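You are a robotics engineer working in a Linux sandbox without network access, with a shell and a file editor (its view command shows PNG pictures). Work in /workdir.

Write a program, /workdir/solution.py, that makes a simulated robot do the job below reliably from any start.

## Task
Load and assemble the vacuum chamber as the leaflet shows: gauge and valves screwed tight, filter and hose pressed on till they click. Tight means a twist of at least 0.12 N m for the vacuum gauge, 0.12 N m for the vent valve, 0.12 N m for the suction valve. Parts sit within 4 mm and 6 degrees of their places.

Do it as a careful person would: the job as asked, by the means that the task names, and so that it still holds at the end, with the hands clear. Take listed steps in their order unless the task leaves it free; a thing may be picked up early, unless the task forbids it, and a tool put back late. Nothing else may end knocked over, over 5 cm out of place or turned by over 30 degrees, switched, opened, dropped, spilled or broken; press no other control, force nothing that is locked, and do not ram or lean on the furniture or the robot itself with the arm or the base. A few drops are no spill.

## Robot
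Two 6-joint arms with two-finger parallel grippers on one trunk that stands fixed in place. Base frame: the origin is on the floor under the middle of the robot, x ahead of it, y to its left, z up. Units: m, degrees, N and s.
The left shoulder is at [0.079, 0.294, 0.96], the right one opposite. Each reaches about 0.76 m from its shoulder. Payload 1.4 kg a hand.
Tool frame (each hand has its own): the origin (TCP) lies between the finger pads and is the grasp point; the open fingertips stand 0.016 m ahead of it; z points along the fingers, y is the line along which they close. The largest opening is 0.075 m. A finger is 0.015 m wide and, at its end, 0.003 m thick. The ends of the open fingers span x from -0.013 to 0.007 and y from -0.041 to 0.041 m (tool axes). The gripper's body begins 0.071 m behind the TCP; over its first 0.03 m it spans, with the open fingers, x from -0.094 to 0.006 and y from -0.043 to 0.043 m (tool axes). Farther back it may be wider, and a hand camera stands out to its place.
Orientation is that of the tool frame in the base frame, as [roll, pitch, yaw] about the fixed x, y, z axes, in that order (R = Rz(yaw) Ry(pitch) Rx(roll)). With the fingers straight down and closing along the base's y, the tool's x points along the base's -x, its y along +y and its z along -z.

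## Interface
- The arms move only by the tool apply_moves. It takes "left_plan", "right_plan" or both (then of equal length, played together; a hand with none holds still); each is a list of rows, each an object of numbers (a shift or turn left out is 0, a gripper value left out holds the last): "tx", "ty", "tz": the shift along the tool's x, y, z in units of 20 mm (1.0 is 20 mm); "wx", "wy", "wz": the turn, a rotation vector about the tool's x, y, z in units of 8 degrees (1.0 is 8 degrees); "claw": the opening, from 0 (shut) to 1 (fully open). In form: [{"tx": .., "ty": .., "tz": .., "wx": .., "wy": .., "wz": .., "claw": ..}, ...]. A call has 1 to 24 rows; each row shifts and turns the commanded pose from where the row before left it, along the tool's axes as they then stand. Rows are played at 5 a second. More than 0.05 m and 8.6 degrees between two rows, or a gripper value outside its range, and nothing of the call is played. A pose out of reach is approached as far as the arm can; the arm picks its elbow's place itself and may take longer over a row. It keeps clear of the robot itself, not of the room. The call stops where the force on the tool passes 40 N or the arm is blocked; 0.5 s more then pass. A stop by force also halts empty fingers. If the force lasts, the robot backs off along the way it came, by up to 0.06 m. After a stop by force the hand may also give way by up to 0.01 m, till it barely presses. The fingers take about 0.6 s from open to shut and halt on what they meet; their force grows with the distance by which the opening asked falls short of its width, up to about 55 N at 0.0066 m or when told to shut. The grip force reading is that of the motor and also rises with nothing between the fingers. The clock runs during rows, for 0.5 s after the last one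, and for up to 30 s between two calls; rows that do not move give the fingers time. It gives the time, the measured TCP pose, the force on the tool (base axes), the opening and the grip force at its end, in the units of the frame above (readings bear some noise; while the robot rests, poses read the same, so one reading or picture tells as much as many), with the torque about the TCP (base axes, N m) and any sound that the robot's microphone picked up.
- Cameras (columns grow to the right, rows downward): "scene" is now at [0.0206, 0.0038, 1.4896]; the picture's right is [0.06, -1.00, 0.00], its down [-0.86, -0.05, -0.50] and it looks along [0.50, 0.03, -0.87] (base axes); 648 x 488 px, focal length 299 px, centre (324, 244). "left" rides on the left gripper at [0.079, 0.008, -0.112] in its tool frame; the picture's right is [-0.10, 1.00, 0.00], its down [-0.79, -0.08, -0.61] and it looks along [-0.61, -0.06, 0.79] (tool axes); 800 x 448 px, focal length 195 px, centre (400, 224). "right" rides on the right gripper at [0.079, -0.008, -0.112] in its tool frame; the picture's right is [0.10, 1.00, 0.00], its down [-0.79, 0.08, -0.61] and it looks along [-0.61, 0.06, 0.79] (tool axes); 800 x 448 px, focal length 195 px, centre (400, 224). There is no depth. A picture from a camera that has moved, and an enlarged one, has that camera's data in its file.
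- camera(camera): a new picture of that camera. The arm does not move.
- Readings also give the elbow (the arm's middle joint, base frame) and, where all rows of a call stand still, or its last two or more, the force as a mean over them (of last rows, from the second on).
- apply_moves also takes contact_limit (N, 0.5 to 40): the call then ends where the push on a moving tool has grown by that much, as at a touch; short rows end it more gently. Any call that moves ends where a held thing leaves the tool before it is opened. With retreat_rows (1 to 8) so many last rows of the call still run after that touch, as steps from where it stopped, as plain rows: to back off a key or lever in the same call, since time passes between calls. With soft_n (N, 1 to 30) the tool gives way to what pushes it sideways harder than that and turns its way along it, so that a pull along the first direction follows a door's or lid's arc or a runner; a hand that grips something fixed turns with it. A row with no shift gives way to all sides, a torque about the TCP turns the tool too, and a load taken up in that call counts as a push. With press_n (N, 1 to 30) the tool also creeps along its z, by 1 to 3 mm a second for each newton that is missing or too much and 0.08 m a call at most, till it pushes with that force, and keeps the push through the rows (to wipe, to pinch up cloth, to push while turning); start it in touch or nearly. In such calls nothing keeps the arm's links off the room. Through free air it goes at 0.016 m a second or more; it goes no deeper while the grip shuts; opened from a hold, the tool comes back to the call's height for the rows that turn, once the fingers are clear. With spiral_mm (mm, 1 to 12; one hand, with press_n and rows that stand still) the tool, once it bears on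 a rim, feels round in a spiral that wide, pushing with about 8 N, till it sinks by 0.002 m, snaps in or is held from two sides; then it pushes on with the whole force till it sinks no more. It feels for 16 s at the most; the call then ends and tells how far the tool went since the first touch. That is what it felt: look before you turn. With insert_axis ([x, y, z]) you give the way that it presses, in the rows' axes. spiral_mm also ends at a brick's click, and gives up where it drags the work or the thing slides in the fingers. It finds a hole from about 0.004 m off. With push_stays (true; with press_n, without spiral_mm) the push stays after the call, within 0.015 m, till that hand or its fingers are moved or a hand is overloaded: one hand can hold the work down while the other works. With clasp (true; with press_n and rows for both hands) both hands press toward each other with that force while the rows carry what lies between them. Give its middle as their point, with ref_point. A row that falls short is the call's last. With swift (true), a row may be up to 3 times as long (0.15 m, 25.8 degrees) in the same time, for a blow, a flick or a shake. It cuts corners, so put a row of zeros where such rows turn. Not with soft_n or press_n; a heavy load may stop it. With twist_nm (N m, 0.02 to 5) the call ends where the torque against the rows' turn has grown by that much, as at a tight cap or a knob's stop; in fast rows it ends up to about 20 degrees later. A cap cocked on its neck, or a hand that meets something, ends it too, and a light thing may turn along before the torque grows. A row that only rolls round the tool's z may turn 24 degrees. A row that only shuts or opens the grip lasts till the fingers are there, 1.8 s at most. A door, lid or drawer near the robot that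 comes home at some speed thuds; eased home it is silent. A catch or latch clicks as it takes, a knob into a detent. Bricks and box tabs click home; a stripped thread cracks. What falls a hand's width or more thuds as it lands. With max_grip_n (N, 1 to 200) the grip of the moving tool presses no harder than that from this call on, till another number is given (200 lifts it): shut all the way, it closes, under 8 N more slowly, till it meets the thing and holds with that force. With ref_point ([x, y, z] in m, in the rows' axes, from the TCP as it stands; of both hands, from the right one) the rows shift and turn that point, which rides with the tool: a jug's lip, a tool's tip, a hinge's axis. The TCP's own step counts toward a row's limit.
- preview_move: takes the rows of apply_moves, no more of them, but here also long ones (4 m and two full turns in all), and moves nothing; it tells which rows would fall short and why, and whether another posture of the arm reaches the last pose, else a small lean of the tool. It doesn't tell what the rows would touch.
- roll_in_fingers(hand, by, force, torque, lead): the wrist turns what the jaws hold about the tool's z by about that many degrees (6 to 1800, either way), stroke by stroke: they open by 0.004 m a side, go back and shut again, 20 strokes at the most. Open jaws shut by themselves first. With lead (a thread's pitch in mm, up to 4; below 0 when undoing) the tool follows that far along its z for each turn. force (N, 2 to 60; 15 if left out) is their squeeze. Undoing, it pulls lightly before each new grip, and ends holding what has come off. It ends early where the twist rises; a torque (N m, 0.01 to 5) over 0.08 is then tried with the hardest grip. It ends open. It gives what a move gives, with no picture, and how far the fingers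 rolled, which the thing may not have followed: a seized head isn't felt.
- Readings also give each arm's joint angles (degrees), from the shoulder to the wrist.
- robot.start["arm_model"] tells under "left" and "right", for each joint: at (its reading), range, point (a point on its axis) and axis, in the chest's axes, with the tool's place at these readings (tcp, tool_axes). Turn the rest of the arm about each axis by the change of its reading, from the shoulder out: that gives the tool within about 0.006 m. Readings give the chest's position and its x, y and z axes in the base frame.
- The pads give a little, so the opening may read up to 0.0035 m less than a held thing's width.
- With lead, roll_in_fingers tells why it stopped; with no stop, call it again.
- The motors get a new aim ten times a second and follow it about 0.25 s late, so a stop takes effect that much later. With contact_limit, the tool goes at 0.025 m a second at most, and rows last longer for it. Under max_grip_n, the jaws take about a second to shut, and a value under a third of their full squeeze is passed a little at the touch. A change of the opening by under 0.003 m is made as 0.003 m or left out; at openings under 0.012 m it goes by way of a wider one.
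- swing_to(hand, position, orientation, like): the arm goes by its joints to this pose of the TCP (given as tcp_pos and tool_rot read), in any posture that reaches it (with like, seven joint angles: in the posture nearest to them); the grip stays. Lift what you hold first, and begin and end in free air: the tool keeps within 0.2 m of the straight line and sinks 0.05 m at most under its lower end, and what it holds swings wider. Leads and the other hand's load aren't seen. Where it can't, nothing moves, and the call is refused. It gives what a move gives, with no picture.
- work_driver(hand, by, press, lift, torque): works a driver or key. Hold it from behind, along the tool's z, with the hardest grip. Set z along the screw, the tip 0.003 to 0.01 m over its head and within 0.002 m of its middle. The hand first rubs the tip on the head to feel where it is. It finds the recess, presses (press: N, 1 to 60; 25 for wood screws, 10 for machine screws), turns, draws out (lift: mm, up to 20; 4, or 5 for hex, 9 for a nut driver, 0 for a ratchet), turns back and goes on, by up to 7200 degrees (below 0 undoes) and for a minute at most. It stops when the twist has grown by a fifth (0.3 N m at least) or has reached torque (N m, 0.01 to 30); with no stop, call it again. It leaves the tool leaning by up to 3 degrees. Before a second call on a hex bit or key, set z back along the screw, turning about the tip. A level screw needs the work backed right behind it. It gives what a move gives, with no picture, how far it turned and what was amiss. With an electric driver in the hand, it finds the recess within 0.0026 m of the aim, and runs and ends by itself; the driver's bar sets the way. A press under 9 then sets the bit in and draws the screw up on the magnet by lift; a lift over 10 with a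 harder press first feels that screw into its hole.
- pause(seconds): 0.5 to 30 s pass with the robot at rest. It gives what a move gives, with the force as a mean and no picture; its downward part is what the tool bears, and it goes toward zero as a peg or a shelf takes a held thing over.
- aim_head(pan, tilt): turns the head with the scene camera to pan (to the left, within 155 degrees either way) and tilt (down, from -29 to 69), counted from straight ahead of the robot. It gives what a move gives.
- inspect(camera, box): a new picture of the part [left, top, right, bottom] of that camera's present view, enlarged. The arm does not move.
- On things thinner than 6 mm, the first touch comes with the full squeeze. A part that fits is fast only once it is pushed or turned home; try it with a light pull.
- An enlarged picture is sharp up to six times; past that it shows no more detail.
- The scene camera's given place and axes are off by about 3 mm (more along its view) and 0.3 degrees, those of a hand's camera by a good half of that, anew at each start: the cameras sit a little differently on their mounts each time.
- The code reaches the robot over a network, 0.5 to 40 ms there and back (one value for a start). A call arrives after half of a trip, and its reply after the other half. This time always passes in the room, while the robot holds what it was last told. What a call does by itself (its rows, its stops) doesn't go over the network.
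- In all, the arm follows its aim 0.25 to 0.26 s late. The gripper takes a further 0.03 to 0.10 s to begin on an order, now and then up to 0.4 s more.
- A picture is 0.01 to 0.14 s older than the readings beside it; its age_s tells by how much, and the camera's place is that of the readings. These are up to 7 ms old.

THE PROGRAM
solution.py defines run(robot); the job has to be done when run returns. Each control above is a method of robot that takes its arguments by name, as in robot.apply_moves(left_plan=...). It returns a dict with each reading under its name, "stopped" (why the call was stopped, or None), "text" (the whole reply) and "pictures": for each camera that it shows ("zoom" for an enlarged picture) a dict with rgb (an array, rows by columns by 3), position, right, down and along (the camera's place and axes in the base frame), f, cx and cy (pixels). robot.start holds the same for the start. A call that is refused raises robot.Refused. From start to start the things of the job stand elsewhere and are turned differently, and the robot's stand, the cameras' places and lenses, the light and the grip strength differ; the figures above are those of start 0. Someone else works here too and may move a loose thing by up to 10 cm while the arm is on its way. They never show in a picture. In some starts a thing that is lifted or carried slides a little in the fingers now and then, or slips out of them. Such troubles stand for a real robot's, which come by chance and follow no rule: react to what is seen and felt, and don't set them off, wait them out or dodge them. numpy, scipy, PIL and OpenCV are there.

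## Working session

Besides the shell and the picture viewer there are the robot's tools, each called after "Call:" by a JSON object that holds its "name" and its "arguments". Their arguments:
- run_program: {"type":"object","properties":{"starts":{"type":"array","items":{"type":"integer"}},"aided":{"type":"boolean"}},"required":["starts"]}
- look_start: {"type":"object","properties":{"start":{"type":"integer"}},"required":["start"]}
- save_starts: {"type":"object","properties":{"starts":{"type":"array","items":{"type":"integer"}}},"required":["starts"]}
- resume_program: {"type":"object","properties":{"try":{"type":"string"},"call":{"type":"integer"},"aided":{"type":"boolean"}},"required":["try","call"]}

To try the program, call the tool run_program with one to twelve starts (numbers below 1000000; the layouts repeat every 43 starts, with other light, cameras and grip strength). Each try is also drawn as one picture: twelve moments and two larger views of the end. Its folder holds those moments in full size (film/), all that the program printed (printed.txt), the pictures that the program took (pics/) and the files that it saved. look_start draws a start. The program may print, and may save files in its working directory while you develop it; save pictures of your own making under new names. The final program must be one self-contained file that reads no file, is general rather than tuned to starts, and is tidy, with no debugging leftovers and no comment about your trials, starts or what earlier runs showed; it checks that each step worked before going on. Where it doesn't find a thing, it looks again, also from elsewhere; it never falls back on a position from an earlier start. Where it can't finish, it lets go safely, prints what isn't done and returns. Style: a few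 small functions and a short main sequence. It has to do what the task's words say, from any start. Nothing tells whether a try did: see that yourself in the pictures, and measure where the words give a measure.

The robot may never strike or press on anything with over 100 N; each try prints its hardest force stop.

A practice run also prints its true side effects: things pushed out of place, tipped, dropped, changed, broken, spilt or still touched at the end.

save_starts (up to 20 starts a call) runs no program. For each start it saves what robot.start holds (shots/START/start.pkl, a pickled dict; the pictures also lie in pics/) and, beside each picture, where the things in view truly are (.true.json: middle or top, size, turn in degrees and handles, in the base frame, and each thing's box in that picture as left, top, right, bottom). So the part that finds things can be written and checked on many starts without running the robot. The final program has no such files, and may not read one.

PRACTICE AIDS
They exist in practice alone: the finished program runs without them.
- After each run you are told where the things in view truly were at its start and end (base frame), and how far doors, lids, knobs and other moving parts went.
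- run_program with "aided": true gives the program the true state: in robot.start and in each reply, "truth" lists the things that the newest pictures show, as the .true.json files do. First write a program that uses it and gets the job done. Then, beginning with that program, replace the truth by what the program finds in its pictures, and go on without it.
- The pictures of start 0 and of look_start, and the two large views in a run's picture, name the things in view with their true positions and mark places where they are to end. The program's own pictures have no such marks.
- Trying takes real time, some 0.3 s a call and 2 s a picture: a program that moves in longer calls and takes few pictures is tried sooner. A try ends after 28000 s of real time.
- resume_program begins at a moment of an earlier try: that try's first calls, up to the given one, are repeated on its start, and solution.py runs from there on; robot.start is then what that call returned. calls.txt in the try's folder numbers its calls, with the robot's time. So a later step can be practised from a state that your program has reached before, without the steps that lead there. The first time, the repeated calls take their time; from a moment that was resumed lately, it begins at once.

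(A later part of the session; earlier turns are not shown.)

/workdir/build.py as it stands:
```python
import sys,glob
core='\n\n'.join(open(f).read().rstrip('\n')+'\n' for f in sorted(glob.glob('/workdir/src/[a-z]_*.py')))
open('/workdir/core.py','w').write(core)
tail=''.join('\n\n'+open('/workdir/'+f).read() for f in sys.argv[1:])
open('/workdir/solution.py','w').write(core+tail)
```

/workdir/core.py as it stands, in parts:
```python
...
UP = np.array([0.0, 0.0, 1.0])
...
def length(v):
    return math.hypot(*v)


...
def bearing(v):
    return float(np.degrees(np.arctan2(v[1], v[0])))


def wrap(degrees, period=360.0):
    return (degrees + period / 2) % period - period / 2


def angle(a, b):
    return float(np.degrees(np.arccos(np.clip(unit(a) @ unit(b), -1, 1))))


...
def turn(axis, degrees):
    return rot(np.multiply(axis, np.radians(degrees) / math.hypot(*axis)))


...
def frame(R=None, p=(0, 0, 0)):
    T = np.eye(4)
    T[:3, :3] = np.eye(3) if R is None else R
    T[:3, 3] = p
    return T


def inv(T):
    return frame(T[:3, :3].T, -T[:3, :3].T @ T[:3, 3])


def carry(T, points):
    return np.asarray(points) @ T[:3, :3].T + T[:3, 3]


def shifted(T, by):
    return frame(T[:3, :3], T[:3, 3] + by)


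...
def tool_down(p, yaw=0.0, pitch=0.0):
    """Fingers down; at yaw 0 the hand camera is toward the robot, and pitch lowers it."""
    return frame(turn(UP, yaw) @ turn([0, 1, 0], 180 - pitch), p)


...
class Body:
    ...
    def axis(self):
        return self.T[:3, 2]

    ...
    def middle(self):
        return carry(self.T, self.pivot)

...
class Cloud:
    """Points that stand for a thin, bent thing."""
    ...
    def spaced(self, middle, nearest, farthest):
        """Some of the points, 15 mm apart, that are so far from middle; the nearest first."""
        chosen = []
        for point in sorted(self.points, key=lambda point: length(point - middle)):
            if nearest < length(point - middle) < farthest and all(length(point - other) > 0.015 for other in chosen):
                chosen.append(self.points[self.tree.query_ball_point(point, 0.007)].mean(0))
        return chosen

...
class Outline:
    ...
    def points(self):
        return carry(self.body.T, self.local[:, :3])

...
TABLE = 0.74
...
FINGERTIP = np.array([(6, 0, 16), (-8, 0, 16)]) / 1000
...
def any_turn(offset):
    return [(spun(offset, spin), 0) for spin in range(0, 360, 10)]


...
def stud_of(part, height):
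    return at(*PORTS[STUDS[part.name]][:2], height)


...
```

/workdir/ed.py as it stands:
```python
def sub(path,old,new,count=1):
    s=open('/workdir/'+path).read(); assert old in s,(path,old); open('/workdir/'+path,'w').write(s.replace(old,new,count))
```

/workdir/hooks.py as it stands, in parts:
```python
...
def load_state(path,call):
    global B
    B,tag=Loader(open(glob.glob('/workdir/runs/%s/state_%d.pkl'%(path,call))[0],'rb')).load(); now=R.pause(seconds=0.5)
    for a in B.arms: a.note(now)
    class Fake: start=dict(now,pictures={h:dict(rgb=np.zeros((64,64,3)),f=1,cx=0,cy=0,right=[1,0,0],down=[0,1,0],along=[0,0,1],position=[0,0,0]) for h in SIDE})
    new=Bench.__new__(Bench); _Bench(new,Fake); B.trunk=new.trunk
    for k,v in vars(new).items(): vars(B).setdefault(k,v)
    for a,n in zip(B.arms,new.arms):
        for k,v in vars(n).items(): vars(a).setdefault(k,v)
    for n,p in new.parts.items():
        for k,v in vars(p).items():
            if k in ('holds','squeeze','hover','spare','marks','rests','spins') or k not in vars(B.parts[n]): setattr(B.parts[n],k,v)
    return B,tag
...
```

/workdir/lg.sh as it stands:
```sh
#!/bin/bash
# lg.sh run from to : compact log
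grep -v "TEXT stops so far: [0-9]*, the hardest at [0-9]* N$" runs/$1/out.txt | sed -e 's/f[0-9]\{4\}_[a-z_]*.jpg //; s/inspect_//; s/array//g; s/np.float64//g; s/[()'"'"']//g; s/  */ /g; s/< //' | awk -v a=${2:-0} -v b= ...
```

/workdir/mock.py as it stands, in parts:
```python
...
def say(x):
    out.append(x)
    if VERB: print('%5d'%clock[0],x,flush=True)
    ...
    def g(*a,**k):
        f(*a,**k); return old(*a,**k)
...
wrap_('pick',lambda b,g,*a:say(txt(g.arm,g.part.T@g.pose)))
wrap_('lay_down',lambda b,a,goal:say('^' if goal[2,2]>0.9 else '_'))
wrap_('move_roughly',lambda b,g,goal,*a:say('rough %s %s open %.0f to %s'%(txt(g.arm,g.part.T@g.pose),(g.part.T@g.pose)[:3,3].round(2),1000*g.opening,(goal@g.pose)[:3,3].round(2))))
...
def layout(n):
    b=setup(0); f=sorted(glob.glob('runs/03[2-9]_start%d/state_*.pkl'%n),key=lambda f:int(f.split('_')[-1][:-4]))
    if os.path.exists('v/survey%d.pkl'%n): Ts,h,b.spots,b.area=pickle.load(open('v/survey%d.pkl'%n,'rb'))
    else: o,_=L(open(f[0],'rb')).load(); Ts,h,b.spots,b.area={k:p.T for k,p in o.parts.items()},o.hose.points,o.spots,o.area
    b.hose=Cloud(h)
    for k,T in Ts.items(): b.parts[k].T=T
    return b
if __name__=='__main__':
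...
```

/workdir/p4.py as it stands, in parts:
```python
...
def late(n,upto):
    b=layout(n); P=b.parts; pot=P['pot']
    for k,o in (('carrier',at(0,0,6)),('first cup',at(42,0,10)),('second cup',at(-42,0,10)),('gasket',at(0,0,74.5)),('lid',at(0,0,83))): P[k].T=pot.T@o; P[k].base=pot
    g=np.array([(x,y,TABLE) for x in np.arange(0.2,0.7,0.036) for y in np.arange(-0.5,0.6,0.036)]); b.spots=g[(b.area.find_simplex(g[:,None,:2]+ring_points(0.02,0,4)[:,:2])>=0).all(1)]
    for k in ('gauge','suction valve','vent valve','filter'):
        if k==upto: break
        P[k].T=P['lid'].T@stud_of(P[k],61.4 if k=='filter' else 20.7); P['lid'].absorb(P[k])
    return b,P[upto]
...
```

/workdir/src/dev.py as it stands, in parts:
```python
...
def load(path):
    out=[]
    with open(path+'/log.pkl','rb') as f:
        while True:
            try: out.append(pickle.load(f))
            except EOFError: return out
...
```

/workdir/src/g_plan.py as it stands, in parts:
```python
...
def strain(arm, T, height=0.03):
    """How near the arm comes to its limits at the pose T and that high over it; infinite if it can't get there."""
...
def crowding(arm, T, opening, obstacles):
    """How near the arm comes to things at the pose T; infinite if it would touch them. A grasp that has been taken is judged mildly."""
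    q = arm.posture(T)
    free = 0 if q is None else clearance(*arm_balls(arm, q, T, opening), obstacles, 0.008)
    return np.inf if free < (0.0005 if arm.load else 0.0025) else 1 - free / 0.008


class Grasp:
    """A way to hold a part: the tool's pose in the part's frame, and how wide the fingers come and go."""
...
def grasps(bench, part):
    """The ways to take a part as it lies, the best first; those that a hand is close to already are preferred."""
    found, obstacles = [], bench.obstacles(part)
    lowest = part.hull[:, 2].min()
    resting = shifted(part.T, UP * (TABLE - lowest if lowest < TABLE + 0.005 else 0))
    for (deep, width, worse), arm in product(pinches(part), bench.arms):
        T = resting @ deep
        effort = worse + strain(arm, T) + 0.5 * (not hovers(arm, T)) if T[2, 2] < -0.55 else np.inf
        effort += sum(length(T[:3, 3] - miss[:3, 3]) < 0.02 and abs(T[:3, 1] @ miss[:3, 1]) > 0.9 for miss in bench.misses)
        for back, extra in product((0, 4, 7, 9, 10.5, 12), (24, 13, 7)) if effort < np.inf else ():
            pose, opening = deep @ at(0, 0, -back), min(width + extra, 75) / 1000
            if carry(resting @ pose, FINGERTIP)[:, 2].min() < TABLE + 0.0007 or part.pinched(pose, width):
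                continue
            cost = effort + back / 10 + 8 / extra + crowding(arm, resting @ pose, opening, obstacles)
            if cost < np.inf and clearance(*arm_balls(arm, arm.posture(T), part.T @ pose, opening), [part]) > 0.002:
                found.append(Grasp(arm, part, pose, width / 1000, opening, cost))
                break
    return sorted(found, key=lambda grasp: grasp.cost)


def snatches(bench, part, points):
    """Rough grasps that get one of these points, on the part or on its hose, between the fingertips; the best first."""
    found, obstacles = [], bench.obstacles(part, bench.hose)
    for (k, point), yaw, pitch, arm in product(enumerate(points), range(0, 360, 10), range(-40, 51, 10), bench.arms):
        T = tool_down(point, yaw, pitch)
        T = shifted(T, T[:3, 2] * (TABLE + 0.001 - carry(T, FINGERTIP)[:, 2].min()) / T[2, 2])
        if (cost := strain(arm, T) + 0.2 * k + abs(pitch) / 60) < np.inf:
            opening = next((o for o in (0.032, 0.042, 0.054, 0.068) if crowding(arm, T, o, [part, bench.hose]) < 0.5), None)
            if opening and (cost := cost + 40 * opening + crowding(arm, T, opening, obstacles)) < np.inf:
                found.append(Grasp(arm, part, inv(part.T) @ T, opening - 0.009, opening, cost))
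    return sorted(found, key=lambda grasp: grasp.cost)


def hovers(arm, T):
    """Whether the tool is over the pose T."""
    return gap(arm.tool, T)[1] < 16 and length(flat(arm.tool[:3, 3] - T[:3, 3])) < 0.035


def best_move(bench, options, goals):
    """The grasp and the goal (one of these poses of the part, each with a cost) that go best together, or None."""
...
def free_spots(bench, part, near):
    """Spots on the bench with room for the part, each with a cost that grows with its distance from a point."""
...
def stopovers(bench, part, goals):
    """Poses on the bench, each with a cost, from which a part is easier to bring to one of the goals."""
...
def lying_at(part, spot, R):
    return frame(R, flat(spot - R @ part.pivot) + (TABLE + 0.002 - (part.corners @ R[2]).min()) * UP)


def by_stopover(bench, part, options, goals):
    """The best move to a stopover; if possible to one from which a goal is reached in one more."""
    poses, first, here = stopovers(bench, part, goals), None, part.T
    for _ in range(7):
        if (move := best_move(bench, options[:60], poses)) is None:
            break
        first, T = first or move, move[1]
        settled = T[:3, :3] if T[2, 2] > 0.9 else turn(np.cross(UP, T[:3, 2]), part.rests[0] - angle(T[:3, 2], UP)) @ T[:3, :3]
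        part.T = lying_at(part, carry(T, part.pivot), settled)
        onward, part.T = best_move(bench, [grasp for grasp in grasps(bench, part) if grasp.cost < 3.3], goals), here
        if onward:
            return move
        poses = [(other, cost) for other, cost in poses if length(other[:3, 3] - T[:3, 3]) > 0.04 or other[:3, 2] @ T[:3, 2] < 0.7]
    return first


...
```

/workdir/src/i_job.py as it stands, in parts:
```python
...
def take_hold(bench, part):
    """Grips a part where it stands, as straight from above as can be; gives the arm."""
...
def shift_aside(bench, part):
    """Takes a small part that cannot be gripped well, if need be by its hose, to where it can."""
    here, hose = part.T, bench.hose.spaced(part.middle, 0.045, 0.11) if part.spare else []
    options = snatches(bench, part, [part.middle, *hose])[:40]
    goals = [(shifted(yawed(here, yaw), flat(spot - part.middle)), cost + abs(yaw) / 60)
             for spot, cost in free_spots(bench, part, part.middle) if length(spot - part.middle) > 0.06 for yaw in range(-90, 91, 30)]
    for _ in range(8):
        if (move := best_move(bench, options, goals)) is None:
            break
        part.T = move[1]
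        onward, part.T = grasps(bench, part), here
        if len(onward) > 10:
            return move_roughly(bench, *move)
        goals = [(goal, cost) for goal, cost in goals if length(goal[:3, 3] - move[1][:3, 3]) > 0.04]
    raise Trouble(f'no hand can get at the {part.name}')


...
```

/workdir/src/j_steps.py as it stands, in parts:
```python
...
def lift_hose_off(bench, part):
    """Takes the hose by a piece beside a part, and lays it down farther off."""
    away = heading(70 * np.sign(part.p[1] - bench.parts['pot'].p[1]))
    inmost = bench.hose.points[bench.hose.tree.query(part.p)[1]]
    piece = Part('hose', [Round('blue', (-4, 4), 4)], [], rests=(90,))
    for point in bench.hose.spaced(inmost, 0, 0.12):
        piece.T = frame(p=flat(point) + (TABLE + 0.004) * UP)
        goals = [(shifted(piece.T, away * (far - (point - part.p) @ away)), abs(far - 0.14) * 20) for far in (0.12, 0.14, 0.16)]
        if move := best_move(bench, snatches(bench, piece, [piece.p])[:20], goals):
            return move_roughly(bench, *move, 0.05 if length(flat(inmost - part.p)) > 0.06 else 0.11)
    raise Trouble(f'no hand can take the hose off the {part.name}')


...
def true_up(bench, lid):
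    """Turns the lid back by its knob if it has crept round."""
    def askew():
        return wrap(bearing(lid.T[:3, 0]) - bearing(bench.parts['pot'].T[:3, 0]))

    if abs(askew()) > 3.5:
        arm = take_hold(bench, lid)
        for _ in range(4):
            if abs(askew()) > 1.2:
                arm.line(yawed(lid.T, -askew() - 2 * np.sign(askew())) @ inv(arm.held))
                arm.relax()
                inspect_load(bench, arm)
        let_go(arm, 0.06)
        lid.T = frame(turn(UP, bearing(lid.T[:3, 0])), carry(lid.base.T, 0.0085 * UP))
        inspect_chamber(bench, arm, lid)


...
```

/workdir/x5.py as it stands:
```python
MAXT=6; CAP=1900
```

```bash
cd /workdir; cat > p7.py <<'EOF'
from p4 import *; import mock
def tx(arm,T): return '%s %s p%.0f y%.0f'%(arm.hand[0],(T[:3,3]*1000).round(),np.degrees(np.arctan2(-T[2,0],-T[2,2])),wrap(bearing(T[:3,1])-90))
b,p=late(6,'coupler'); hose=b.hose.spaced(p.middle,0.045,0.11); print(len(hose),b.hose.points[np.linalg.norm(b.hose.points-p.middle,axis=1).argmin()],p.middle)
o=snatches(b,p,[p.middle,*hose]); print(len(o),[(tx(g.arm,p.T@g.pose),round(g.cost,1)) for g in o[:3]]); print([(s.round(2),round(c,1)) for s,c in free_spots(b,p,p.middle)])
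b,p=late(6,'suction valve'); goals=[(b.parts['lid'].T@o,c) for o,c in any_turn(stud_of(p,25.5))]; print('goal',goals[0][0][:3,3].round(3),p.middle.round(3),p.axis.round(2),p.T[:3,0].round(2))
o=grasps(b,p); print(len(o),collections.Counter((g.arm.hand[0],round(g.width*1000),round(np.degrees(np.arctan2(-(p.T@g.pose)[2,0],-(p.T@g.pose)[2,2]))/10)) for g in o))
poses=stopovers(b,p,goals); here=p.T
for k in range(7):
    m=best_move(b,o[:60],poses); T=m[1]; p.T=here; print(tx(m[0].arm,p.T@m[0].pose),'w',m[0].width,'->',tx(m[0].arm,T@m[0].pose),'axis',T[:3,2].round(2),'x',T[:3,0].round(2),end=' ')
    settled = T[:3, :3] if T[2, 2] > 0.9 else turn(np.cross(UP, T[:3, 2]), p.rests[0] - angle(T[:3, 2], UP)) @ T[:3, :3]
    p.T=lying_at(p,carry(T,p.pivot),settled); g=grasps(b,p); n=best_move(b,g,goals); print(len(g),n and (round(n[0].cost,1),tx(n[0].arm,p.T@n[0].pose),tx(n[0].arm,n[1]@n[0].pose))); p.T=here
    poses = [(other, cost) for other, cost in poses if length(other[:3, 3] - T[:3, 3]) > 0.04 or other[:3, 2] @ T[:3, 2] < 0.7]
EOF
python p7.py
```

```text
0 [0.188 0.214 0.748] [0.195  0.3406 0.7514]
0 []
[(array([ 0.24, -0.07,  0.74]), np.float64(1.8)), (array([0.24, 0.  , 0.74]), np.float64(1.0)), (array([0.24, 0.08, 0.74]), 0.8), (array([0.24, 0.26, 0.74]), np.float64(0.5)), (array([ 0.27, -0.28,  0.74]), 1.9), (array([ 0.27, -0.21,  0.74]), 1.7), (array([0.27, 0.04, 0.74]), np.float64(1.0)), (array([0.27, 0.11, 0.74]), 0.7), (array([ 0.31, -0.39,  0.74]), 2.2), (array([ 0.31, -0.32,  0.74]), 2.0), (array([ 0.31, -0.25,  0.74]), 1.8), (array([0.31, 0.08, 0.74]), 0.9), (array([0.31, 0.15, 0.74]), np.float64(1.3)), (array([ 0.34, -0.36,  0.74]), 2.1), (array([ 0.34, -0.28,  0.74]), 1.9), (array([ 0.34, -0.21,  0.74]), np.float64(2.3)), (array([0.34, 0.04, 0.74]), np.float64(1.7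)), (array([0.34, 0.11, 0.74]), 0.8), (array([ 0.38, -0.39,  0.74]), np.float64(3.0)), (array([ 0.38, -0.32,  0.74]), np.float64(2.7)), (array([ 0.38, -0.25,  0.74]), np.float64(2.4)), (array([0.38, 0.08, 0.74]), np.float64(1.1)), (array([0.38, 0.15, 0.74]), 0.8), (array([0.42, 0.04, 0.74]), np.float64(1.9)), (array([0.42, 0.11, 0.74]), np.float64(1.6)), (array([0.42, 0.18, 0.74]), np.float64(1.1)), (array([0.49, 0.  , 0.74]), np.float64(1.9)), (array([ 0.52, -0.14,  0.74]), np.float64(2.0)), (array([ 0.52, -0.07,  0.74]), np.float64(2.0)), (array([ 0.56, -0.36,  0.74]), np.float64(3.1)), (array([ 0.56, -0.28,  0.74]), np.float64(2.9)), (array([ 0.56, -0.21,  0.74]), np.float64(2.6)), (array([ 0.56, -0.1 ,  0.74]), np.float64(2.2)), (array([ 0.56, -0.03,  0.74]), np.float64(2.0)), (array([0.56, 0.04, 0.74]), np.float64(2.3))]
goal [ 0.36  -0.032  0.848] [ 0.536 -0.381  0.752] [ 0.48  0.88 -0.07] [ 0.7  -0.42 -0.57]
90 Counter({('r', 24, 0): 16, ('r', 24, 1): 16, ('r', 24, 2): 14, ('r', 24, -1): 13, ('r', 24, 4): 9, ('r', 24, -2): 8, ('r', 24, 3): 7, ('r', 24, 5): 4, ('r', 54, 2): 1, ('r', 54, 3): 1, ('r', 54, 5): 1})
r [ 537. -377.  759.] p-4 y62 w 0.024 -> r [304.  77. 760.] p-1 y140 axis [-0.77  0.64 -0.02] x [ 0.56  0.66 -0.5 ] 48 (np.float64(2.5), 'l [301.  80. 761.] p31 y-40', 'l [363. -25. 883.] p-60 y65')
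r [ 537. -377.  759.] p-4 y62 w 0.024 -> r [340. 113. 760.] p-1 y140 axis [-0.77  0.64 -0.02] x [ 0.56  0.66 -0.5 ] 106 (np.float64(2.6), 'l [336. 117. 760.] p41 y-40', 'l [354. -34. 884.] p-50 y-165')
r [ 537. -377.  759.] p-4 y62 w 0.024 -> r [376. 148. 760.] p-1 y160 axis [-0.94  0.34 -0.02] x [ 0.3   0.81 -0.5 ] 120 (np.float64(2.6), 'l [371. 150. 760.] p41 y-20', 'l [354. -34. 884.] p-50 y-165')
r [ 537. -377.  759.] p-4 y62 w 0.024 -> r [270.  43. 760.] p-1 y100 axis [-0.17  0.98 -0.02] x [ 0.85  0.14 -0.5 ] 35 (np.float64(2.6), 'l [269.  49. 760.] p41 y-80', 'l [354. -34. 884.] p-50 y-165')
r [ 537. -377.  759.] p-4 y62 w 0.024 -> r [ 305. -246.  760.] p-1 y120 axis [-0.5   0.87 -0.02] x [ 0.75  0.43 -0.5 ] 114 (np.float64(2.6), 'l [ 303. -241.  760.] p41 y-60', 'l [354. -34. 884.] p-50 y-165')
r [ 537. -377.  759.] p-4 y62 w 0.024 -> r [ 270. -209.  760.] p-1 y100 axis [-0.17  0.98 -0.02] x [ 0.85  0.14 -0.5 ] 89 (np.float64(2.4), 'l [ 270. -205.  761.] p31 y-80', 'l [363. -25. 883.] p-60 y65')
r [ 537. -377.  759.] p-4 y62 w 0.024 -> r [236.   7. 762.] p-1 y100 axis [-0.17  0.98 -0.02] x [ 0.7   0.11 -0.71] 30 (np.float64(3.9), 'l [236.  15. 764.] p41 y-80', 'l [351. -34. 886.] p-50 y-165')
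```

```bash
cd /workdir; python - <<'EOF'
from ed import sub
s=open('src/g_plan.py').read(); a=s.index('def snatches'); b=s.index('def hovers')
s=s[:a]+'''def snatches(bench, part, point):
    """Rough grasps that get this point, on the part or on its hose, between the fingertips; the best first."""
    found, obstacles = [], bench.obstacles(part, bench.hose)
    for yaw, pitch, roll, arm in product(range(0, 360, 10), range(-40, 51, 10), (0, 11, -11), bench.arms):
        T = tool_down(point, yaw, pitch) @ frame(turn([1, 0, 0], roll))
        T = shifted(T, T[:3, 2] * (TABLE + 0.001 + abs(roll) / 4000 - carry(T, FINGERTIP)[:, 2].min()) / T[2, 2])
        if (cost := strain(arm, T) + abs(pitch) / 60) < np.inf and crowding(arm, T, 0.032, obstacles) < np.inf:
            opening = next((o for o in (0.032, 0.042, 0.054, 0.068) if crowding(arm, T, o, [part, bench.hose]) < 0.5), None)
            if opening and (cost := cost + 40 * opening + crowding(arm, T, opening, obstacles) + missed_before(bench, T)) < np.inf:
                found.append(Grasp(arm, part, inv(part.T) @ T, opening - 0.009, opening, cost))
    return sorted(found, key=lambda grasp: grasp.cost)[:40]


def missed_before(bench, T):
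    return sum(length(T[:3, 3] - miss[:3, 3]) < 0.02 and abs(T[:3, 1] @ miss[:3, 1]) > 0.9 for miss in bench.misses)


'''+s[b:]
s=s.replace("        effort += sum(length(T[:3, 3] - miss[:3, 3]) < 0.02 and abs(T[:3, 1] @ miss[:3, 1]) > 0.9 for miss in bench.misses)\n","")
s=s.replace("effort = worse + strain(arm, T) + 0.5 * (not hovers(arm, T)) if","effort = worse + strain(arm, T) + 0.5 * (not hovers(arm, T)) + missed_before(bench, T) if")
open('src/g_plan.py','w').write(s)
sub('src/j_steps.py',"snatches(bench, piece, [piece.p])[:20]","snatches(bench, piece, piece.p)")
sub('src/i_job.py','''    here, hose = part.T, bench.hose.spaced(part.middle, 0.045, 0.11) if part.spare else []
    options = snatches(bench, part, [part.middle, *hose])[:40]
''','''    here, hose = part.T, bench.hose.spaced(part.middle, 0.045, 0.25) if part.spare else []
    options = next(filter(None, (snatches(bench, part, point) for point in [part.middle, *hose])), [])
''')
sub('src/j_steps.py','''    if abs(askew()) > 3.5:
        arm = take_hold(bench, lid)
''','''    if abs(askew()) > 3.5 and grasps(bench, lid):
        arm = take_hold(bench, lid)
''')
sub('mock.py',"    b.hose=Cloud(h)\n","    b.hose=Cloud(h)\n    if n==17: Ts['suction valve']=frame(turn(UP,90)@turn([0,1,0],91),(0.595,0.005,0.751)); b.area=Delaunay([carry(T,b.parts[k].pivot)[:2] for k,T in Ts.items()]); b.spots=b.spots[b.area.find_simplex(b.spots[:,:2])>=0]\n")
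sub('mock.py',"say('^' if goal[2,2]>0.9 else '_')","say(('^' if goal[2,2]>0.9 else '_')+(str(goal[:3,3].round(2)) if VERB else ''))")
EOF
python build.py; (python mock.py 17 > v/mock_a.txt 2>&1 &) ; V=1 python mock.py 6 | tail -32 | tr '\n' ';' | cut -c1-900; cat v/mock_a.txt
```

```text
  185 >+10;  313 |suct;  319 r-4;  327 _[0.33 0.07 0.75];  343 r-1;  352 _[0.33 0.07 0.75];  362 r-1;  371 _[0.33 0.07 0.75];  382 r-1;  390 _[0.33 0.07 0.75];  400 FAIL(attempt/screw_on/stand_on/bring/fetch: the suction valve comes no nearer to its place);  413 |vent;  416 r+30;  425 _[ 0.37 -0.28  0.76];  440 r+31;  449 >-60;  586 r+10;  604 |filt;  608 r-3;  617 _[ 0.31 -0.23  0.75];  636 r+42;  645 >-50;  669 r-10;  687 |coup;  687 rough l-30 [0.21 0.21 0.76] open 32 to [0.5  0.08 0.76];  714 SHIFTED;  717 l-15;  725 _[0.32 0.06 0.75];  750 l+40;  758 >-50;  795 r-0;6 253s/810s |carr r+0 >-0 |firs r-10 >-10 |seco r-10 >-10 |gask HOSE l+10 l+10 >+10 |lid r-0 >-0 |gaug r+11 >+10 |suct r-4 _[0.33 0.07 0.75] r-1 _[0.33 0.07 0.75] r-1 _[0.33 0.07 0.75] r-1 _[0.33 0.07 0.75] FAIL(attempt/screw_on/stand_on/bring/fetch: the suction valve comes no nearer to its place) |vent r+30 _[ 0.37 -0.28
17 75s/693s |carr HOSE rough l-20 [0.37 0.31 0.76] open 32 to [0.4  0.39 0.76] l+20 >+20 |firs l+10 >+10 |seco l-10 >-10 |gask l+10 >+10 |lid r+30 >+30 |gaug r+40 >+40 |suct FAIL(attempt/shift_aside: no hand can get at the suction valve) |vent r+43 >-50 l+10 |filt r+25 >-70 r+20 l+30 |coup l-15 _ l+40 >-50 l+10
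```

```bash
cd /workdir; cat > p7.py <<'EOF'
from p4 import *; import mock
def tx(arm,T): return '%s %s p%.0f y%.0f r%.0f'%(arm.hand[0],(T[:3,3]*1000).round(),np.degrees(np.arctan2(-T[2,0],-T[2,2])),wrap(bearing(T[:3,1])-90),np.degrees(T[2,1]))
t=[t for e in dev.load('runs/032_start17')[:6] for t in e['reply'].get('truth') or [] if t['name']=='suction valve'][0]; print(t)
for yaw in (90,45,0,-45):
  for stage in ('late','early'):
    b=late(17,'suction valve')[0] if stage=='late' else layout(17); p=b.parts['suction valve']; p.T=lying_at(p,np.array([0.595,0.032,0.74])+b.parts['pot'].p*[1,1,0]-[0.467,0.045,0],turn(UP,yaw)@turn([0,1,0],91)); p.T=shifted(p.T,-0.002*UP)
    print(yaw,stage,len(grasps(b,p)),[(len(o),o and (tx(o[0].arm,p.T@o[0].pose),round(o[0].cost,1))) for o in (snatches(b,p,p.middle+d*p.axis) for d in (0,0.02,-0.02))],flush=True)
EOF
python p7.py | sed 's/np.float64//g'; grep -h "pot middle" -o runs/032_start17/printed.txt; python - <<'EOF'
import sys; sys.path.insert(0,'/workdir/src'); import dev
print([t['centre'] for e in dev.load('/workdir/runs/032_start17')[:6] for t in e['reply'].get('truth') or [] if t['name']=='chamber pot'][:1])
EOF
```

```text
{'name': 'suction valve', 'centre': [0.595, 0.032, 0.75], 'size': [0.024, 0.026, 0.054], 'yaw': 161.0, 'tilt': 91, 'foot_top_z': [0.733, 0.767]}
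90 late 0 [(0, []), (0, []), (0, [])]
90 early 0 [(0, []), (0, []), (0, [])]
45 late 0 [(0, []), (0, []), (0, [])]
45 early 0 [(0, []), (1, ('l [605.  48. 758.] p30 y0 r0', (4.7))), (0, [])]
0 late 0 [(0, []), (0, []), (0, [])]
0 early 1 [(0, []), (2, ('l [610.  36. 760.] p30 y-6 r-9', (3.0))), (0, [])]
-45 late 0 [(0, []), (0, []), (0, [])]
-45 early 0 [(0, []), (0, []), (0, [])]
[[0.471, 0.045, 0.782]]
```

```bash
cd /workdir; python - <<'EOF'
from ed import sub
sub('src/g_plan.py','''    poses, first, here = stopovers(bench, part, goals), None, part.T
    for _ in range(7):
''','''    def without(T):
        """The poses unlike T; those that only stand or lie like it are made dearer."""
        return [(other, cost + 0.4 * (abs(other[2, 2] - T[2, 2]) < 0.5)) for other, cost in poses
                if length(other[:3, 3] - T[:3, 3]) > 0.04 or other[:3, 2] @ T[:3, 2] < 0.7 or (part.level and other[:3, 0] @ T[:3, 0] < 0.9)]

    poses, first, here = stopovers(bench, part, goals), None, part.T
    poses = without(here)
    for _ in range(7):
''')
sub('src/g_plan.py',"        poses = [(other, cost) for other, cost in poses if length(other[:3, 3] - T[:3, 3]) > 0.04 or other[:3, 2] @ T[:3, 2] < 0.7]\n","        poses = without(T)\n")
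sub('src/i_job.py',"for point in [part.middle, *hose])), [])","for point in [*ends, *hose])), [])")
sub('src/i_job.py',"    options = next(filter(None","    ends = [part.middle + share * part.pivot[2] * part.axis for share in (0, 0.7, -0.7)]\n    options = next(filter(None")
sub('hooks.py',"if k in ('holds','squeeze'","if k in ('holds','squeeze'")
EOF
python build.py; (UPTO=vent\ valve python mock.py 6 > v/mock_a.txt 2>&1 &) ; python mock.py 15 | cut -c1-900; cat v/mock_a.txt; echo "MAXT=7; CAP=2200" > x5.py; python build.py hooks.py x5.py
```

```text
15 140s/837s |carr r-0 >-0 |firs r-0 >+0 |seco r-10 >-10 |gask l+10 >+10 |lid r-0 >-0 |gaug r+42 _ r+38 >-30 |suct r+15 _ l+31 >-60 |vent r+41 >-50 l+10 |filt r+46 >-50 r-10 |coup l+15 _ l+30 >-60 r-0
6 110s/530s |carr r+0 >-0 |firs r-10 >-10 |seco r-10 >-10 |gask HOSE l+10 l+10 >+10 |lid r-0 >-0 |gaug r+11 >+10 |suct r-4 _ r-1 _ l+41 >-50
```

Call:
{"name": "run_program", "arguments": {"starts": [3,5,7,13,14,20,21,25], "aided": true}}

```text
start 3: the program ran to its end; ended at 1769 s after 966 calls; force stops 0; side effects: vc coupler is still touched; picture: runs/034_start3/film.png
truly, at the start (base frame, m): chamber pot middle [0.383, 0.016, 0.782], turned -92.0 degrees; cup carrier middle [0.26, 0.235, 0.774], turned -15.0 degrees; silicone cup middle [0.238, 0.059, 0.769], turned -172.0 degrees; silicone cup middle [0.359, -0.111, 0.769], turned -172.0 degrees; rim gasket middle [0.46, 0.265, 0.747], turned -87.0 degrees; chamber lid middle [0.32, -0.299, 0.76], turned 87.0 degrees; vacuum gauge middle [0.484, -0.169, 0.78], turned -14.0 degrees; vent valve middle [0.527, 0.02, 0.75], turned -77.0 degrees; suction valve middle [0.466, -0.366, 0.767], turned -45.0 degrees; air filter middle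 [0.523, -0.083, 0.749], turned -164.0 degrees; hose coupler middle [0.366, 0.448, 0.751], turned -30.0 degrees; fittings holder middle [0.46, -0.237, 0.752], turned -89.0 degrees; vacuum hose middle [0.465, 0.344, 0.754]; leaflet middle [0.704, -0.171, 0.873], turned -80.0 degrees
truly, at the end (base frame, m): chamber pot middle [0.383, 0.016, 0.782], turned -92.0 degrees; cup carrier middle [0.385, 0.016, 0.78], turned 88.0 degrees; silicone cup middle [0.387, 0.058, 0.779], turned 178.0 degrees; silicone cup middle [0.383, -0.026, 0.779], turned -4.0 degrees; rim gasket middle [0.383, 0.016, 0.821], turned -175.0 degrees; chamber lid middle [0.352, 0.027, 0.849], turned -86.0 degrees; vacuum gauge middle [0.408, 0.03, 0.874], turned 3.0 degrees; vent valve middle [0.329, -0.025, 0.877], turned 55.0 degrees; air filter middle [0.328, -0.024, 0.909], turned 136.0 degrees; hose coupler middle [0.357, 0.06, 0.95], turned -139.0 degrees; vacuum hose middle [0.437, 0.135, 0.867]; fittings holder middle [0.463, -0.243, 0.752], turned -88.0 degrees; twine middle [0.1, -0.94, 0.935], turned -90.0 degrees; vacuum pump middle [0.728, 0.182, 0.809], turned -107.0 degrees; leaflet middle [0.704, -0.171, 0.873], turned -80.0 degrees
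the vent valve has slipped out of the fingers
the lid is not where it was
the lid is not where it was
the lid is not where it was
the lid is not where it was
the lid is not where it was
the lid is not where it was
the lid is not where it was

start 5: the program ran to its end; ended at 1985 s after 1051 calls; force stops 0; side effects: vc coupler is still touched; picture: runs/034_start5/film.png
truly, at the start (base frame, m): chamber pot middle [0.413, -0.075, 0.782], turned 93.0 degrees; cup carrier middle [0.246, 0.13, 0.774], turned -150.0 degrees; silicone cup middle [0.273, -0.019, 0.769], turned -93.0 degrees; silicone cup middle [0.224, -0.127, 0.769], turned -31.0 degrees; rim gasket middle [0.481, 0.174, 0.747], turned -81.0 degrees; chamber lid middle [0.308, -0.396, 0.76], turned -25.0 degrees; vacuum gauge middle [0.496, -0.225, 0.78], turned -114.0 degrees; vent valve middle [0.524, -0.321, 0.75], turned -24.0 degrees; suction valve middle [0.308, -0.241, 0.75], turned -168.0 degrees; air filter middle [0.551, -0.265, 0.749], turned 116.0 degrees; hose coupler middle [0.557, 0.004, 0.751], turned -97.0 degrees; fittings holder middle [0.47, -0.325, 0.752], turned -90.0 degrees; leaflet middle [0.708, -0.269, 0.873], turned -97.0 degrees; vacuum hose middle [0.598, 0.183, 0.756]
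truly, at the end (base frame, m): chamber pot middle [0.413, -0.075, 0.782], turned 93.0 degrees; cup carrier middle [0.415, -0.076, 0.78], turned 90.0 degrees; silicone cup middle [0.415, -0.119, 0.779], turned -63.0 degrees; silicone cup middle [0.416, -0.034, 0.779], turned -62.0 degrees; rim gasket middle [0.413, -0.075, 0.821], turned 58.0 degrees; chamber lid middle [0.412, -0.075, 0.842], turned -89.0 degrees; vacuum gauge middle [0.468, -0.074, 0.867], turned -49.0 degrees; vent valve middle [0.384, -0.123, 0.87], turned -119.0 degrees; suction valve middle [0.384, -0.025, 0.87], turned 165.0 degrees; air filter middle [0.385, -0.124, 0.902], turned -85.0 degrees; hose coupler middle [0.301, -0.249, 0.793], turned -158.0 degrees; fittings holder middle [0.47, -0.325, 0.752], turned -90.0 degrees; vacuum hose middle [0.404, 0.019, 0.761]; leaflet middle [0.708, -0.269, 0.873], turned -97.0 degrees
the fingers missed the gasket
the filter is not where it was
no hand can take the coupler toward its place
the filter does not find its place on the lid
the coupler is not where it was
no hand can take the coupler toward its place
no hand can take the coupler toward its place
the coupler cannot be set down as it is held

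start 7: the program ran to its end; ended at 1568 s after 854 calls; force stops 0; side effects: none; picture: runs/034_start7/film.png
truly, at the start (base frame, m): chamber pot middle [0.411, 0.134, 0.782], turned -90.0 degrees; cup carrier middle [0.33, 0.34, 0.774], turned -99.0 degrees; silicone cup middle [0.274, 0.156, 0.769], turned 84.0 degrees; silicone cup middle [0.272, 0.022, 0.769], turned -94.0 degrees; rim gasket middle [0.525, 0.323, 0.747], turned -89.0 degrees; chamber lid middle [0.312, -0.136, 0.76], turned 114.0 degrees; vacuum gauge middle [0.565, 0.209, 0.76], turned 69.0 degrees; vent valve middle [0.618, -0.173, 0.75], turned -6.0 degrees; suction valve middle [0.45, -0.297, 0.75], turned 80.0 degrees; air filter middle [0.522, -0.191, 0.757], turned -170.0 degrees; hose coupler middle [0.3, 0.461, 0.751], turned 32.0 degrees; vacuum hose middle [0.462, 0.372, 0.758]
truly, at the end (base frame, m): chamber pot middle [0.411, 0.134, 0.782], turned -90.0 degrees; cup carrier middle [0.41, 0.135, 0.78], turned 89.0 degrees; silicone cup middle [0.411, 0.177, 0.779], turned -81.0 degrees; silicone cup middle [0.41, 0.092, 0.779], turned 80.0 degrees; rim gasket middle [0.41, 0.134, 0.821], turned 151.0 degrees; chamber lid middle [0.41, 0.134, 0.842], turned -92.0 degrees; vacuum gauge middle [0.466, 0.132, 0.867], turned -32.0 degrees; vent valve middle [0.38, 0.085, 0.87], turned 8.0 degrees; suction valve middle [0.385, 0.183, 0.87], turned 57.0 degrees; air filter middle [0.38, 0.086, 0.902], turned 158.0 degrees; hose coupler middle [0.383, 0.183, 0.902], turned 30.0 degrees; twine middle [0.15, -0.84, 0.935], turned -90.0 degrees; glue bottle middle [-0.05, -0.82, 0.987], turned -80.0 degrees; vacuum hose middle [0.444, 0.244, 0.83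]
the gauge is not where it was

start 13: the program ran to its end; ended at 1653 s after 884 calls; force stops 0; side effects: none; picture: runs/034_start13/film.png
truly, at the start (base frame, m): chamber pot middle [0.425, 0.015, 0.782], turned -90.0 degrees; cup carrier middle [0.297, 0.232, 0.774], turned 125.0 degrees; silicone cup middle [0.286, 0.081, 0.769], turned 51.0 degrees; silicone cup middle [0.285, -0.063, 0.769], turned 11.0 degrees; rim gasket middle [0.532, 0.229, 0.747], turned -95.0 degrees; chamber lid middle [0.355, -0.242, 0.76], turned -32.0 degrees; vacuum gauge middle [0.577, -0.139, 0.764], turned -117.0 degrees; vent valve middle [0.481, -0.4, 0.75], turned -87.0 degrees; suction valve middle [0.564, -0.27, 0.757], turned 28.0 degrees; air filter middle [0.581, -0.382, 0.749], turned -75.0 degrees; hose coupler middle [0.292, 0.414, 0.751], turned 98.0 degrees; vacuum hose middle [0.543, 0.345, 0.753]; fittings holder middle [0.52, -0.225, 0.752], turned -90.0 degrees
truly, at the end (base frame, m): chamber pot middle [0.425, 0.015, 0.782], turned -90.0 degrees; cup carrier middle [0.425, 0.016, 0.78], turned 91.0 degrees; silicone cup middle [0.425, -0.027, 0.779], turned 77.0 degrees; silicone cup middle [0.424, 0.058, 0.779], turned 41.0 degrees; rim gasket middle [0.426, 0.015, 0.821], turned 175.0 degrees; chamber lid middle [0.421, 0.002, 0.848], turned -86.0 degrees; vacuum gauge middle [0.478, 0.008, 0.87], turned -72.0 degrees; vent valve middle [0.38, -0.026, 0.875], turned 137.0 degrees; suction valve middle [0.392, 0.049, 0.872], turned 54.0 degrees; air filter middle [0.581, -0.382, 0.749], turned -75.0 degrees; hose coupler middle [0.292, 0.414, 0.751], turned 98.0 degrees; fittings holder middle [0.518, -0.225,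 0.752], turned -91.0 degrees; leaflet middle [0.735, -0.151, 0.873], turned -92.0 degrees
the vent valve does not stand on its stud
the lid is not where it was
the lid is not where it was
the lid is not where it was
the vent valve is not where it was
the vent valve is not where it was
no hand can get at the vent valve
no hand can get at the vent valve

start 14: the program ran to its end; ended at 1446 s after 772 calls; force stops 0; side effects: none; picture: runs/034_start14/film.png
truly, at the start (base frame, m): chamber pot middle [0.375, 0.115, 0.782], turned -90.0 degrees; cup carrier middle [0.28, 0.3, 0.774], turned 2.0 degrees; silicone cup middle [0.245, 0.094, 0.769], turned 50.0 degrees; silicone cup middle [0.227, 0.003, 0.769], turned -128.0 degrees; rim gasket middle [0.474, 0.361, 0.747], turned -83.0 degrees; chamber lid middle [0.26, -0.177, 0.76], turned -71.0 degrees; vacuum gauge middle [0.503, 0.084, 0.764], turned 143.0 degrees; vent valve middle [0.343, -0.03, 0.75], turned 97.0 degrees; suction valve middle [0.446, -0.181, 0.75], turned 109.0 degrees; air filter middle [0.509, -0.261, 0.749], turned -45.0 degrees; hose coupler middle [0.529, 0.189, 0.751], turned -135.0 degrees; vacuum hose middle [0.599, 0.379, 0.756]; fittings holder middle [0.51, -0.104, 0.752], turned -91.0 degrees
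truly, at the end (base frame, m): chamber pot middle [0.375, 0.115, 0.782], turned -90.0 degrees; cup carrier middle [0.377, 0.114, 0.78], turned -86.0 degrees; silicone cup middle [0.373, 0.155, 0.779], turned 34.0 degrees; silicone cup middle [0.381, 0.072, 0.779], turned -54.0 degrees; rim gasket middle [0.375, 0.116, 0.821], turned -125.0 degrees; chamber lid middle [0.373, 0.116, 0.842], turned -85.0 degrees; vacuum gauge middle [0.429, 0.121, 0.867], turned 124.0 degrees; vent valve middle [0.35, 0.067, 0.87], turned 175.0 degrees; suction valve middle [0.343, 0.164, 0.87], turned 143.0 degrees; air filter middle [0.35, 0.066, 0.902], turned -131.0 degrees; hose coupler middle [0.342, 0.162, 0.902], turned -47.0 degrees; twine middle [0.1, -0.84, 0.935], turned -90.0 degrees; glue bottle middle [-0.1, -0.82, 0.987], turned -80.0 degrees; vacuum hose middle [0.491, 0.346, 0.809]; tape measure middle [0.12, -0.97, 0.933], turned -70.0 degrees

start 20: the program ran to its end; ended at 1155 s after 497 calls; force stops 0; side effects: none; picture: runs/034_start20/film.png
truly, at the start (base frame, m): chamber pot middle [0.352, 0.013, 0.782], turned 87.0 degrees; cup carrier middle [0.281, 0.252, 0.774], turned -99.0 degrees; silicone cup middle [0.227, -0.147, 0.769], turned 62.0 degrees; silicone cup middle [0.361, -0.137, 0.769], turned -12.0 degrees; rim gasket middle [0.47, 0.24, 0.747], turned -90.0 degrees; chamber lid middle [0.293, -0.29, 0.76], turned -98.0 degrees; vacuum gauge middle [0.536, -0.314, 0.764], turned -9.0 degrees; vent valve middle [0.533, -0.139, 0.76], turned -66.0 degrees; suction valve middle [0.457, -0.386, 0.75], turned -134.0 degrees; air filter middle [0.424, -0.138, 0.749], turned 149.0 degrees; hose coupler middle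 [0.504, 0.112, 0.751], turned 138.0 degrees; fittings holder middle [0.47, -0.225, 0.752], turned -90.0 degrees; vacuum hose middle [0.552, 0.014, 0.758]; leaflet middle [0.707, -0.13, 0.873], turned -98.0 degrees
truly, at the end (base frame, m): chamber pot middle [0.353, 0.013, 0.782], turned 87.0 degrees; cup carrier middle [0.354, 0.012, 0.78], turned 90.0 degrees; silicone cup middle [0.354, 0.055, 0.779], turned -48.0 degrees; silicone cup middle [0.353, -0.03, 0.779], turned 141.0 degrees; rim gasket middle [0.351, 0.013, 0.821], turned -138.0 degrees; chamber lid middle [0.352, 0.025, 0.848], turned -73.0 degrees; vent valve middle [0.544, -0.128, 0.758], turned -125.0 degrees; suction valve middle [0.31, 0.062, 0.883], turned -130.0 degrees; air filter middle [0.424, -0.138, 0.749], turned 149.0 degrees; hose coupler middle [0.504, 0.112, 0.751], turned 138.0 degrees; vacuum hose middle [0.553, 0.015, 0.758]; fittings holder middle [0.469, -0.225, 0.752], turned -90.0 degrees; leaflet middle [0.714, -0.123, 0.873], turned -97.0 degrees
the gauge is not where it was
a pose is out of the right arm's reach
the lid is not where it was
the lid is not where it was
the suction valve is not where it was
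the lid is not where it was
the lid is not where it was
the suction valve is not where it was

start 21: the program ran to its end; ended at 1169 s after 768 calls; force stops 0; side effects: none; picture: runs/034_start21/film.png
truly, at the start (base frame, m): chamber pot middle [0.498, 0.028, 0.782], turned -101.0 degrees; cup carrier middle [0.386, 0.225, 0.774], turned -87.0 degrees; silicone cup middle [0.351, 0.059, 0.769], turned 55.0 degrees; silicone cup middle [0.333, -0.045, 0.769], turned -41.0 degrees; rim gasket middle [0.581, 0.233, 0.747], turned -87.0 degrees; chamber lid middle [0.4, -0.322, 0.76], turned -28.0 degrees; vacuum gauge middle [0.625, -0.212, 0.764], turned -122.0 degrees; vent valve middle [0.641, -0.132, 0.75], turned 145.0 degrees; suction valve middle [0.358, -0.165, 0.75], turned -121.0 degrees; air filter middle [0.564, -0.39, 0.749], turned -151.0 degrees; hose coupler middle [0.303, 0.354, 0.751], turned 89.0 degrees; fittings holder middle [0.57, -0.225, 0.752], turned -90.0 degrees; vacuum hose middle [0.559, 0.313, 0.752]
truly, at the end (base frame, m): chamber pot middle [0.498, 0.028, 0.782], turned -101.0 degrees; cup carrier middle [0.498, 0.029, 0.78], turned -100.0 degrees; silicone cup middle [0.491, -0.012, 0.779], turned 115.0 degrees; silicone cup middle [0.506, 0.07, 0.779], turned -155.0 degrees; rim gasket middle [0.497, 0.028, 0.821], turned -147.0 degrees; chamber lid middle [0.4, -0.322, 0.76], turned -28.0 degrees; vacuum gauge middle [0.625, -0.212, 0.764], turned -122.0 degrees; vent valve middle [0.641, -0.132, 0.75], turned 145.0 degrees; suction valve middle [0.358, -0.165, 0.75], turned -121.0 degrees; air filter middle [0.564, -0.39, 0.749], turned -151.0 degrees; hose coupler middle [0.315,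 0.344, 0.751], turned 103.0 degrees; fittings holder middle [0.57, -0.225, 0.752], turned -90.0 degrees
the second cup is not where it was
the lid is nowhere to be seen
the lid is nowhere to be seen
the lid is nowhere to be seen
the lid is nowhere to be seen
the lid is nowhere to be seen
the lid is nowhere to be seen
the lid is nowhere to be seen

start 25: the program ran to its end; ended at 1639 s after 875 calls; force stops 0; side effects: none; picture: runs/034_start25/film.png
truly, at the start (base frame, m): chamber pot middle [0.494, 0.091, 0.782], turned -89.0 degrees; cup carrier middle [0.382, 0.309, 0.774], turned -99.0 degrees; silicone cup middle [0.326, 0.087, 0.769], turned 100.0 degrees; silicone cup middle [0.328, -0.069, 0.769], turned 63.0 degrees; rim gasket middle [0.57, 0.29, 0.747], turned -90.0 degrees; chamber lid middle [0.409, -0.226, 0.76], turned 174.0 degrees; vacuum gauge middle [0.502, -0.076, 0.764], turned -137.0 degrees; vent valve middle [0.389, -0.057, 0.75], turned -126.0 degrees; suction valve middle [0.643, -0.237, 0.75], turned -47.0 degrees; air filter middle [0.615, 0.005, 0.749], turned 123.0 degrees; hose coupler middle [0.367, 0.59, 0.751], turned 127.0 degrees; vacuum hose middle [0.498, 0.533, 0.756]; fittings holder middle [0.564, -0.191, 0.752], turned -92.0 degrees
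truly, at the end (base frame, m): chamber pot middle [0.494, 0.091, 0.782], turned -90.0 degrees; cup carrier middle [0.495, 0.091, 0.78], turned 91.0 degrees; silicone cup middle [0.496, 0.049, 0.779], turned -63.0 degrees; silicone cup middle [0.493, 0.134, 0.779], turned 33.0 degrees; rim gasket middle [0.494, 0.091, 0.821], turned -18.0 degrees; chamber lid middle [0.493, 0.09, 0.842], turned -90.0 degrees; vacuum gauge middle [0.549, 0.09, 0.867], turned -171.0 degrees; vent valve middle [0.465, 0.044, 0.87], turned 180.0 degrees; suction valve middle [0.467, 0.138, 0.87], turned 58.0 degrees; air filter middle [0.465, 0.042, 0.902], turned -172.0 degrees; hose coupler middle [0.465, 0.139, 0.902], turned -90.0 degrees; glue bottle middle [0.0, -0.87, 0.987], turned -80.0 degrees
the first cup is not where it was
no hand can take the filter toward its place
the coupler is not where it was
no hand can take the coupler toward its place
```

```bash
cd /workdir; grep -h "cpu" runs/034_*/out.txt | tr '\n' ' '; echo; W=170 ./lg.sh 034_start21 | grep "survey\|search\|TROUBLE\|rough" | grep -v "search *$" | head -14; echo ---; W=175 ./lg.sh 034_start13 | grep -v STATE | awk '/stand_on vent/{f=1} f' | head -42
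```

```text
[883 1643s] cpu 460 [771 1446s] cpu 245 [496 1152s] cpu 403 [767 1164s] cpu 504 [874 1638s] cpu 281 [965 1768s] cpu 325 [1050 1984s] cpu 385 [853 1567s] cpu 338 
[11 8s] search lid 0.00 none
[11 8s] survey carr 9 gask 9 pump ? leaf ? firs 7 seco 7 lid --- pot 10 hold 8 gaug 7 suct 7 vent 11 filt 12 coup 15
[29 70s] > move_roughly
[49 99s] search lid 0.00 none
[49 99s] survey carr 8 gask 9 pump ? leaf 19 firs 7 seco 7 lid --- pot 10 hold 8 gaug 7 suct 7 vent 11 filt 8 coup 15
[161 378s] TROUBLE in part the second cup is not where it was
[161 378s] TROUBLE in approach the second cup is not where it was
[174 388s] search lid 0.00 none
[174 388s] survey gask 9 pump ? leaf 19 seco 7 lid --- pot 6 hold 8 gaug 7 suct 7 vent 11 filt 11 coup 15
[210 475s] search lid 0.00 none
[210 475s] survey gask 9 pump ? leaf 19 lid --- pot 7 hold 8 gaug 7 suct 7 vent 11 filt 8 coup 15
[241 535s] search lid 0.00 none
[251 549s] search lid 0.00 none
[262 562s] search lid 0.00 none
---
[528 1007s] > stand_on vent valve lid
[528 1007s] > approach vent valve
[533 1023s] part right vent valve [0.55], [-11.3 1.5 0.4] tilt 88/91
[533 1023s] approach vent valve right [ 464. -399. 755.] pitch 38 yaw 5 cost 1.6 open 48 hold [-3.1 0.2 32.6] -> right [400. -41. 883.] pitch -50 yaw -82
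[533 1023s] > pick
[536 1032s] part right vent valve [0.73], [-6. 0. -2.3] tilt 90/91
[538 1037s] part right vent valve [0.75], [-3.6 -0.1 -3.1] tilt 90/91
[542 1042s] load right [0.75], [-2.9 1.4 -2.2] tilt 89/90, w 25.8
[542 1042s] > line_up right lid
[544 1048s] load right [0.67], [-5.1 3.3 -1.6] tilt 1/1, w 25.8
[545 1048s] chamber right lid [0.61, 0.0, 0.48, 0.0, 0.0, 0.0], [-4.2 3.1 17.9] tilt 0/0, yaw -88.0/-89.0, rel [ 52.9 -20.9 60.8]
[549 1060s] load right [0.6], [-3.9 2.4 -1.9] tilt 0/1, w 25.8
[550 1060s] chamber right lid [0.59, 0.0, 0.0, 0.0, 0.0, 0.0], [-3.4 3. 18.2] tilt 0/0, yaw -88.0/-89.0, rel [ 47.9 -28.8 34.3]
[553 1067s] load right [0.61], [-3.8 2.1 -1. ] tilt 1/1, w 25.8
[554 1067s] chamber right lid [0.6, 0.0, 0.0, 0.0, 0.0, 0.0], [-3.7 2.8 18.4] tilt 0/0, yaw -88.0/-89.0, rel [ 49.4 -27.1 35. ]
[556 1072s] load right [0.62], [-4.7 3.7 -1.4] tilt 1/1, w 25.8
[557 1072s] chamber right lid [0.61, 0.0, 0.0, 0.0, 0.0, 0.0], [-3.9 3.5 18.5] tilt 0/0, yaw -88.1/-89.0, rel [ 48.2 -28.5 32.4]
[561 1076s] load right [0.54], [-3.4 3.1 -0.3] tilt 3/0, w 25.8
[562 1076s] chamber right lid [0.61, 0.0, 0.0, 0.0, 0.0, 0.0], [-3.8 3.6 18.9] tilt 0/0, yaw -87.9/-89.0, rel [ 49.1 -26.8 26.3]
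[565 1080s] > tighten vent valve lid
[565 1080s] best_stroke vent valve right [396. -32. 874.] pitch 0 yaw 154, 180
[569 1091s] chamber right lid [0.51, 0.0, 0.0, 0.0, 0.0, 0.0, 0.28], [ 0.7 0.9 20.6] tilt 0/0, yaw -87.7/-89.0, None
[570 1091s] sits right vent valve lid False, [0.35], [ 2.2 -1.5 3.8] tilt 2/0, [-1.1, 0.4, 3.1]
[570 1091s] TROUBLE in tighten the vent valve does not stand on its stud
[570 1091s] > clear_hands
[584 1104s] search 
[584 1104s] search vent valve 0.50 [ 2.6 -3.4 -6.9] tilt 1/0
[584 1104s] survey pump ? leaf 25 pot 3 hold 3 vent 4 filt 2 coup 12
[584 1104s] > stand_on vent valve lid
[584 1104s] > approach vent valve
[586 1132s] part right vent valve [0.61], [-1. 2.1 -3.6] tilt 2/0
[586 1132s] approach vent valve right [398. -32. 874.] pitch 8 yaw 79 cost 0.4 open 48 hold [ 0. 0. 30.] -> right [401. -35. 878.] pitch 10 yaw -13
[586 1132s] > pick
[589 1147s] part right vent valve [0.58], [-0.1 1.1 -1.6] tilt 2/0
[593 1155s] load right [0.62], [ 0.1 -0.1 2.1] tilt 13/13, w 25.5
[593 1155s] > line_up right lid
[595 1157s] load right [0.68], [ 0.1 -0.8 0.9] tilt 1/1, w 25.1
[596 1157s] chamber right lid [0.28, 0.0, 0.04, 0.0, 0.0, 0.43], [ 6.3 12.4 12.3] tilt 0/6, yaw -87.1/-86.0, rel [ 42.7 -26.3 51.9]
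[603 1179s] load right [0.64], [-1.4 1.1 0.2] tilt 0/0, w 25.1
[604 1179s] chamber right lid [0.22, 0.0, 0.04, 0.0, 0.0, 0.41], [ 4.9 13.2 13. ] tilt 0/2, yaw -87.0/-86.0, rel [ 47. -26.4 29.5]
[611 1201s] load right [0.64], [-0.9 0.4 0.2] tilt 0/1, w 25.1
[612 1201s] chamber right lid [0.3, 0.0, 0.06, 0.0, 0.0, 0.4], [ 5.4 12.5 14.7] tilt 0/2, yaw -87.0/-86.0, rel [ 45.8 -27.3 27.8]
```

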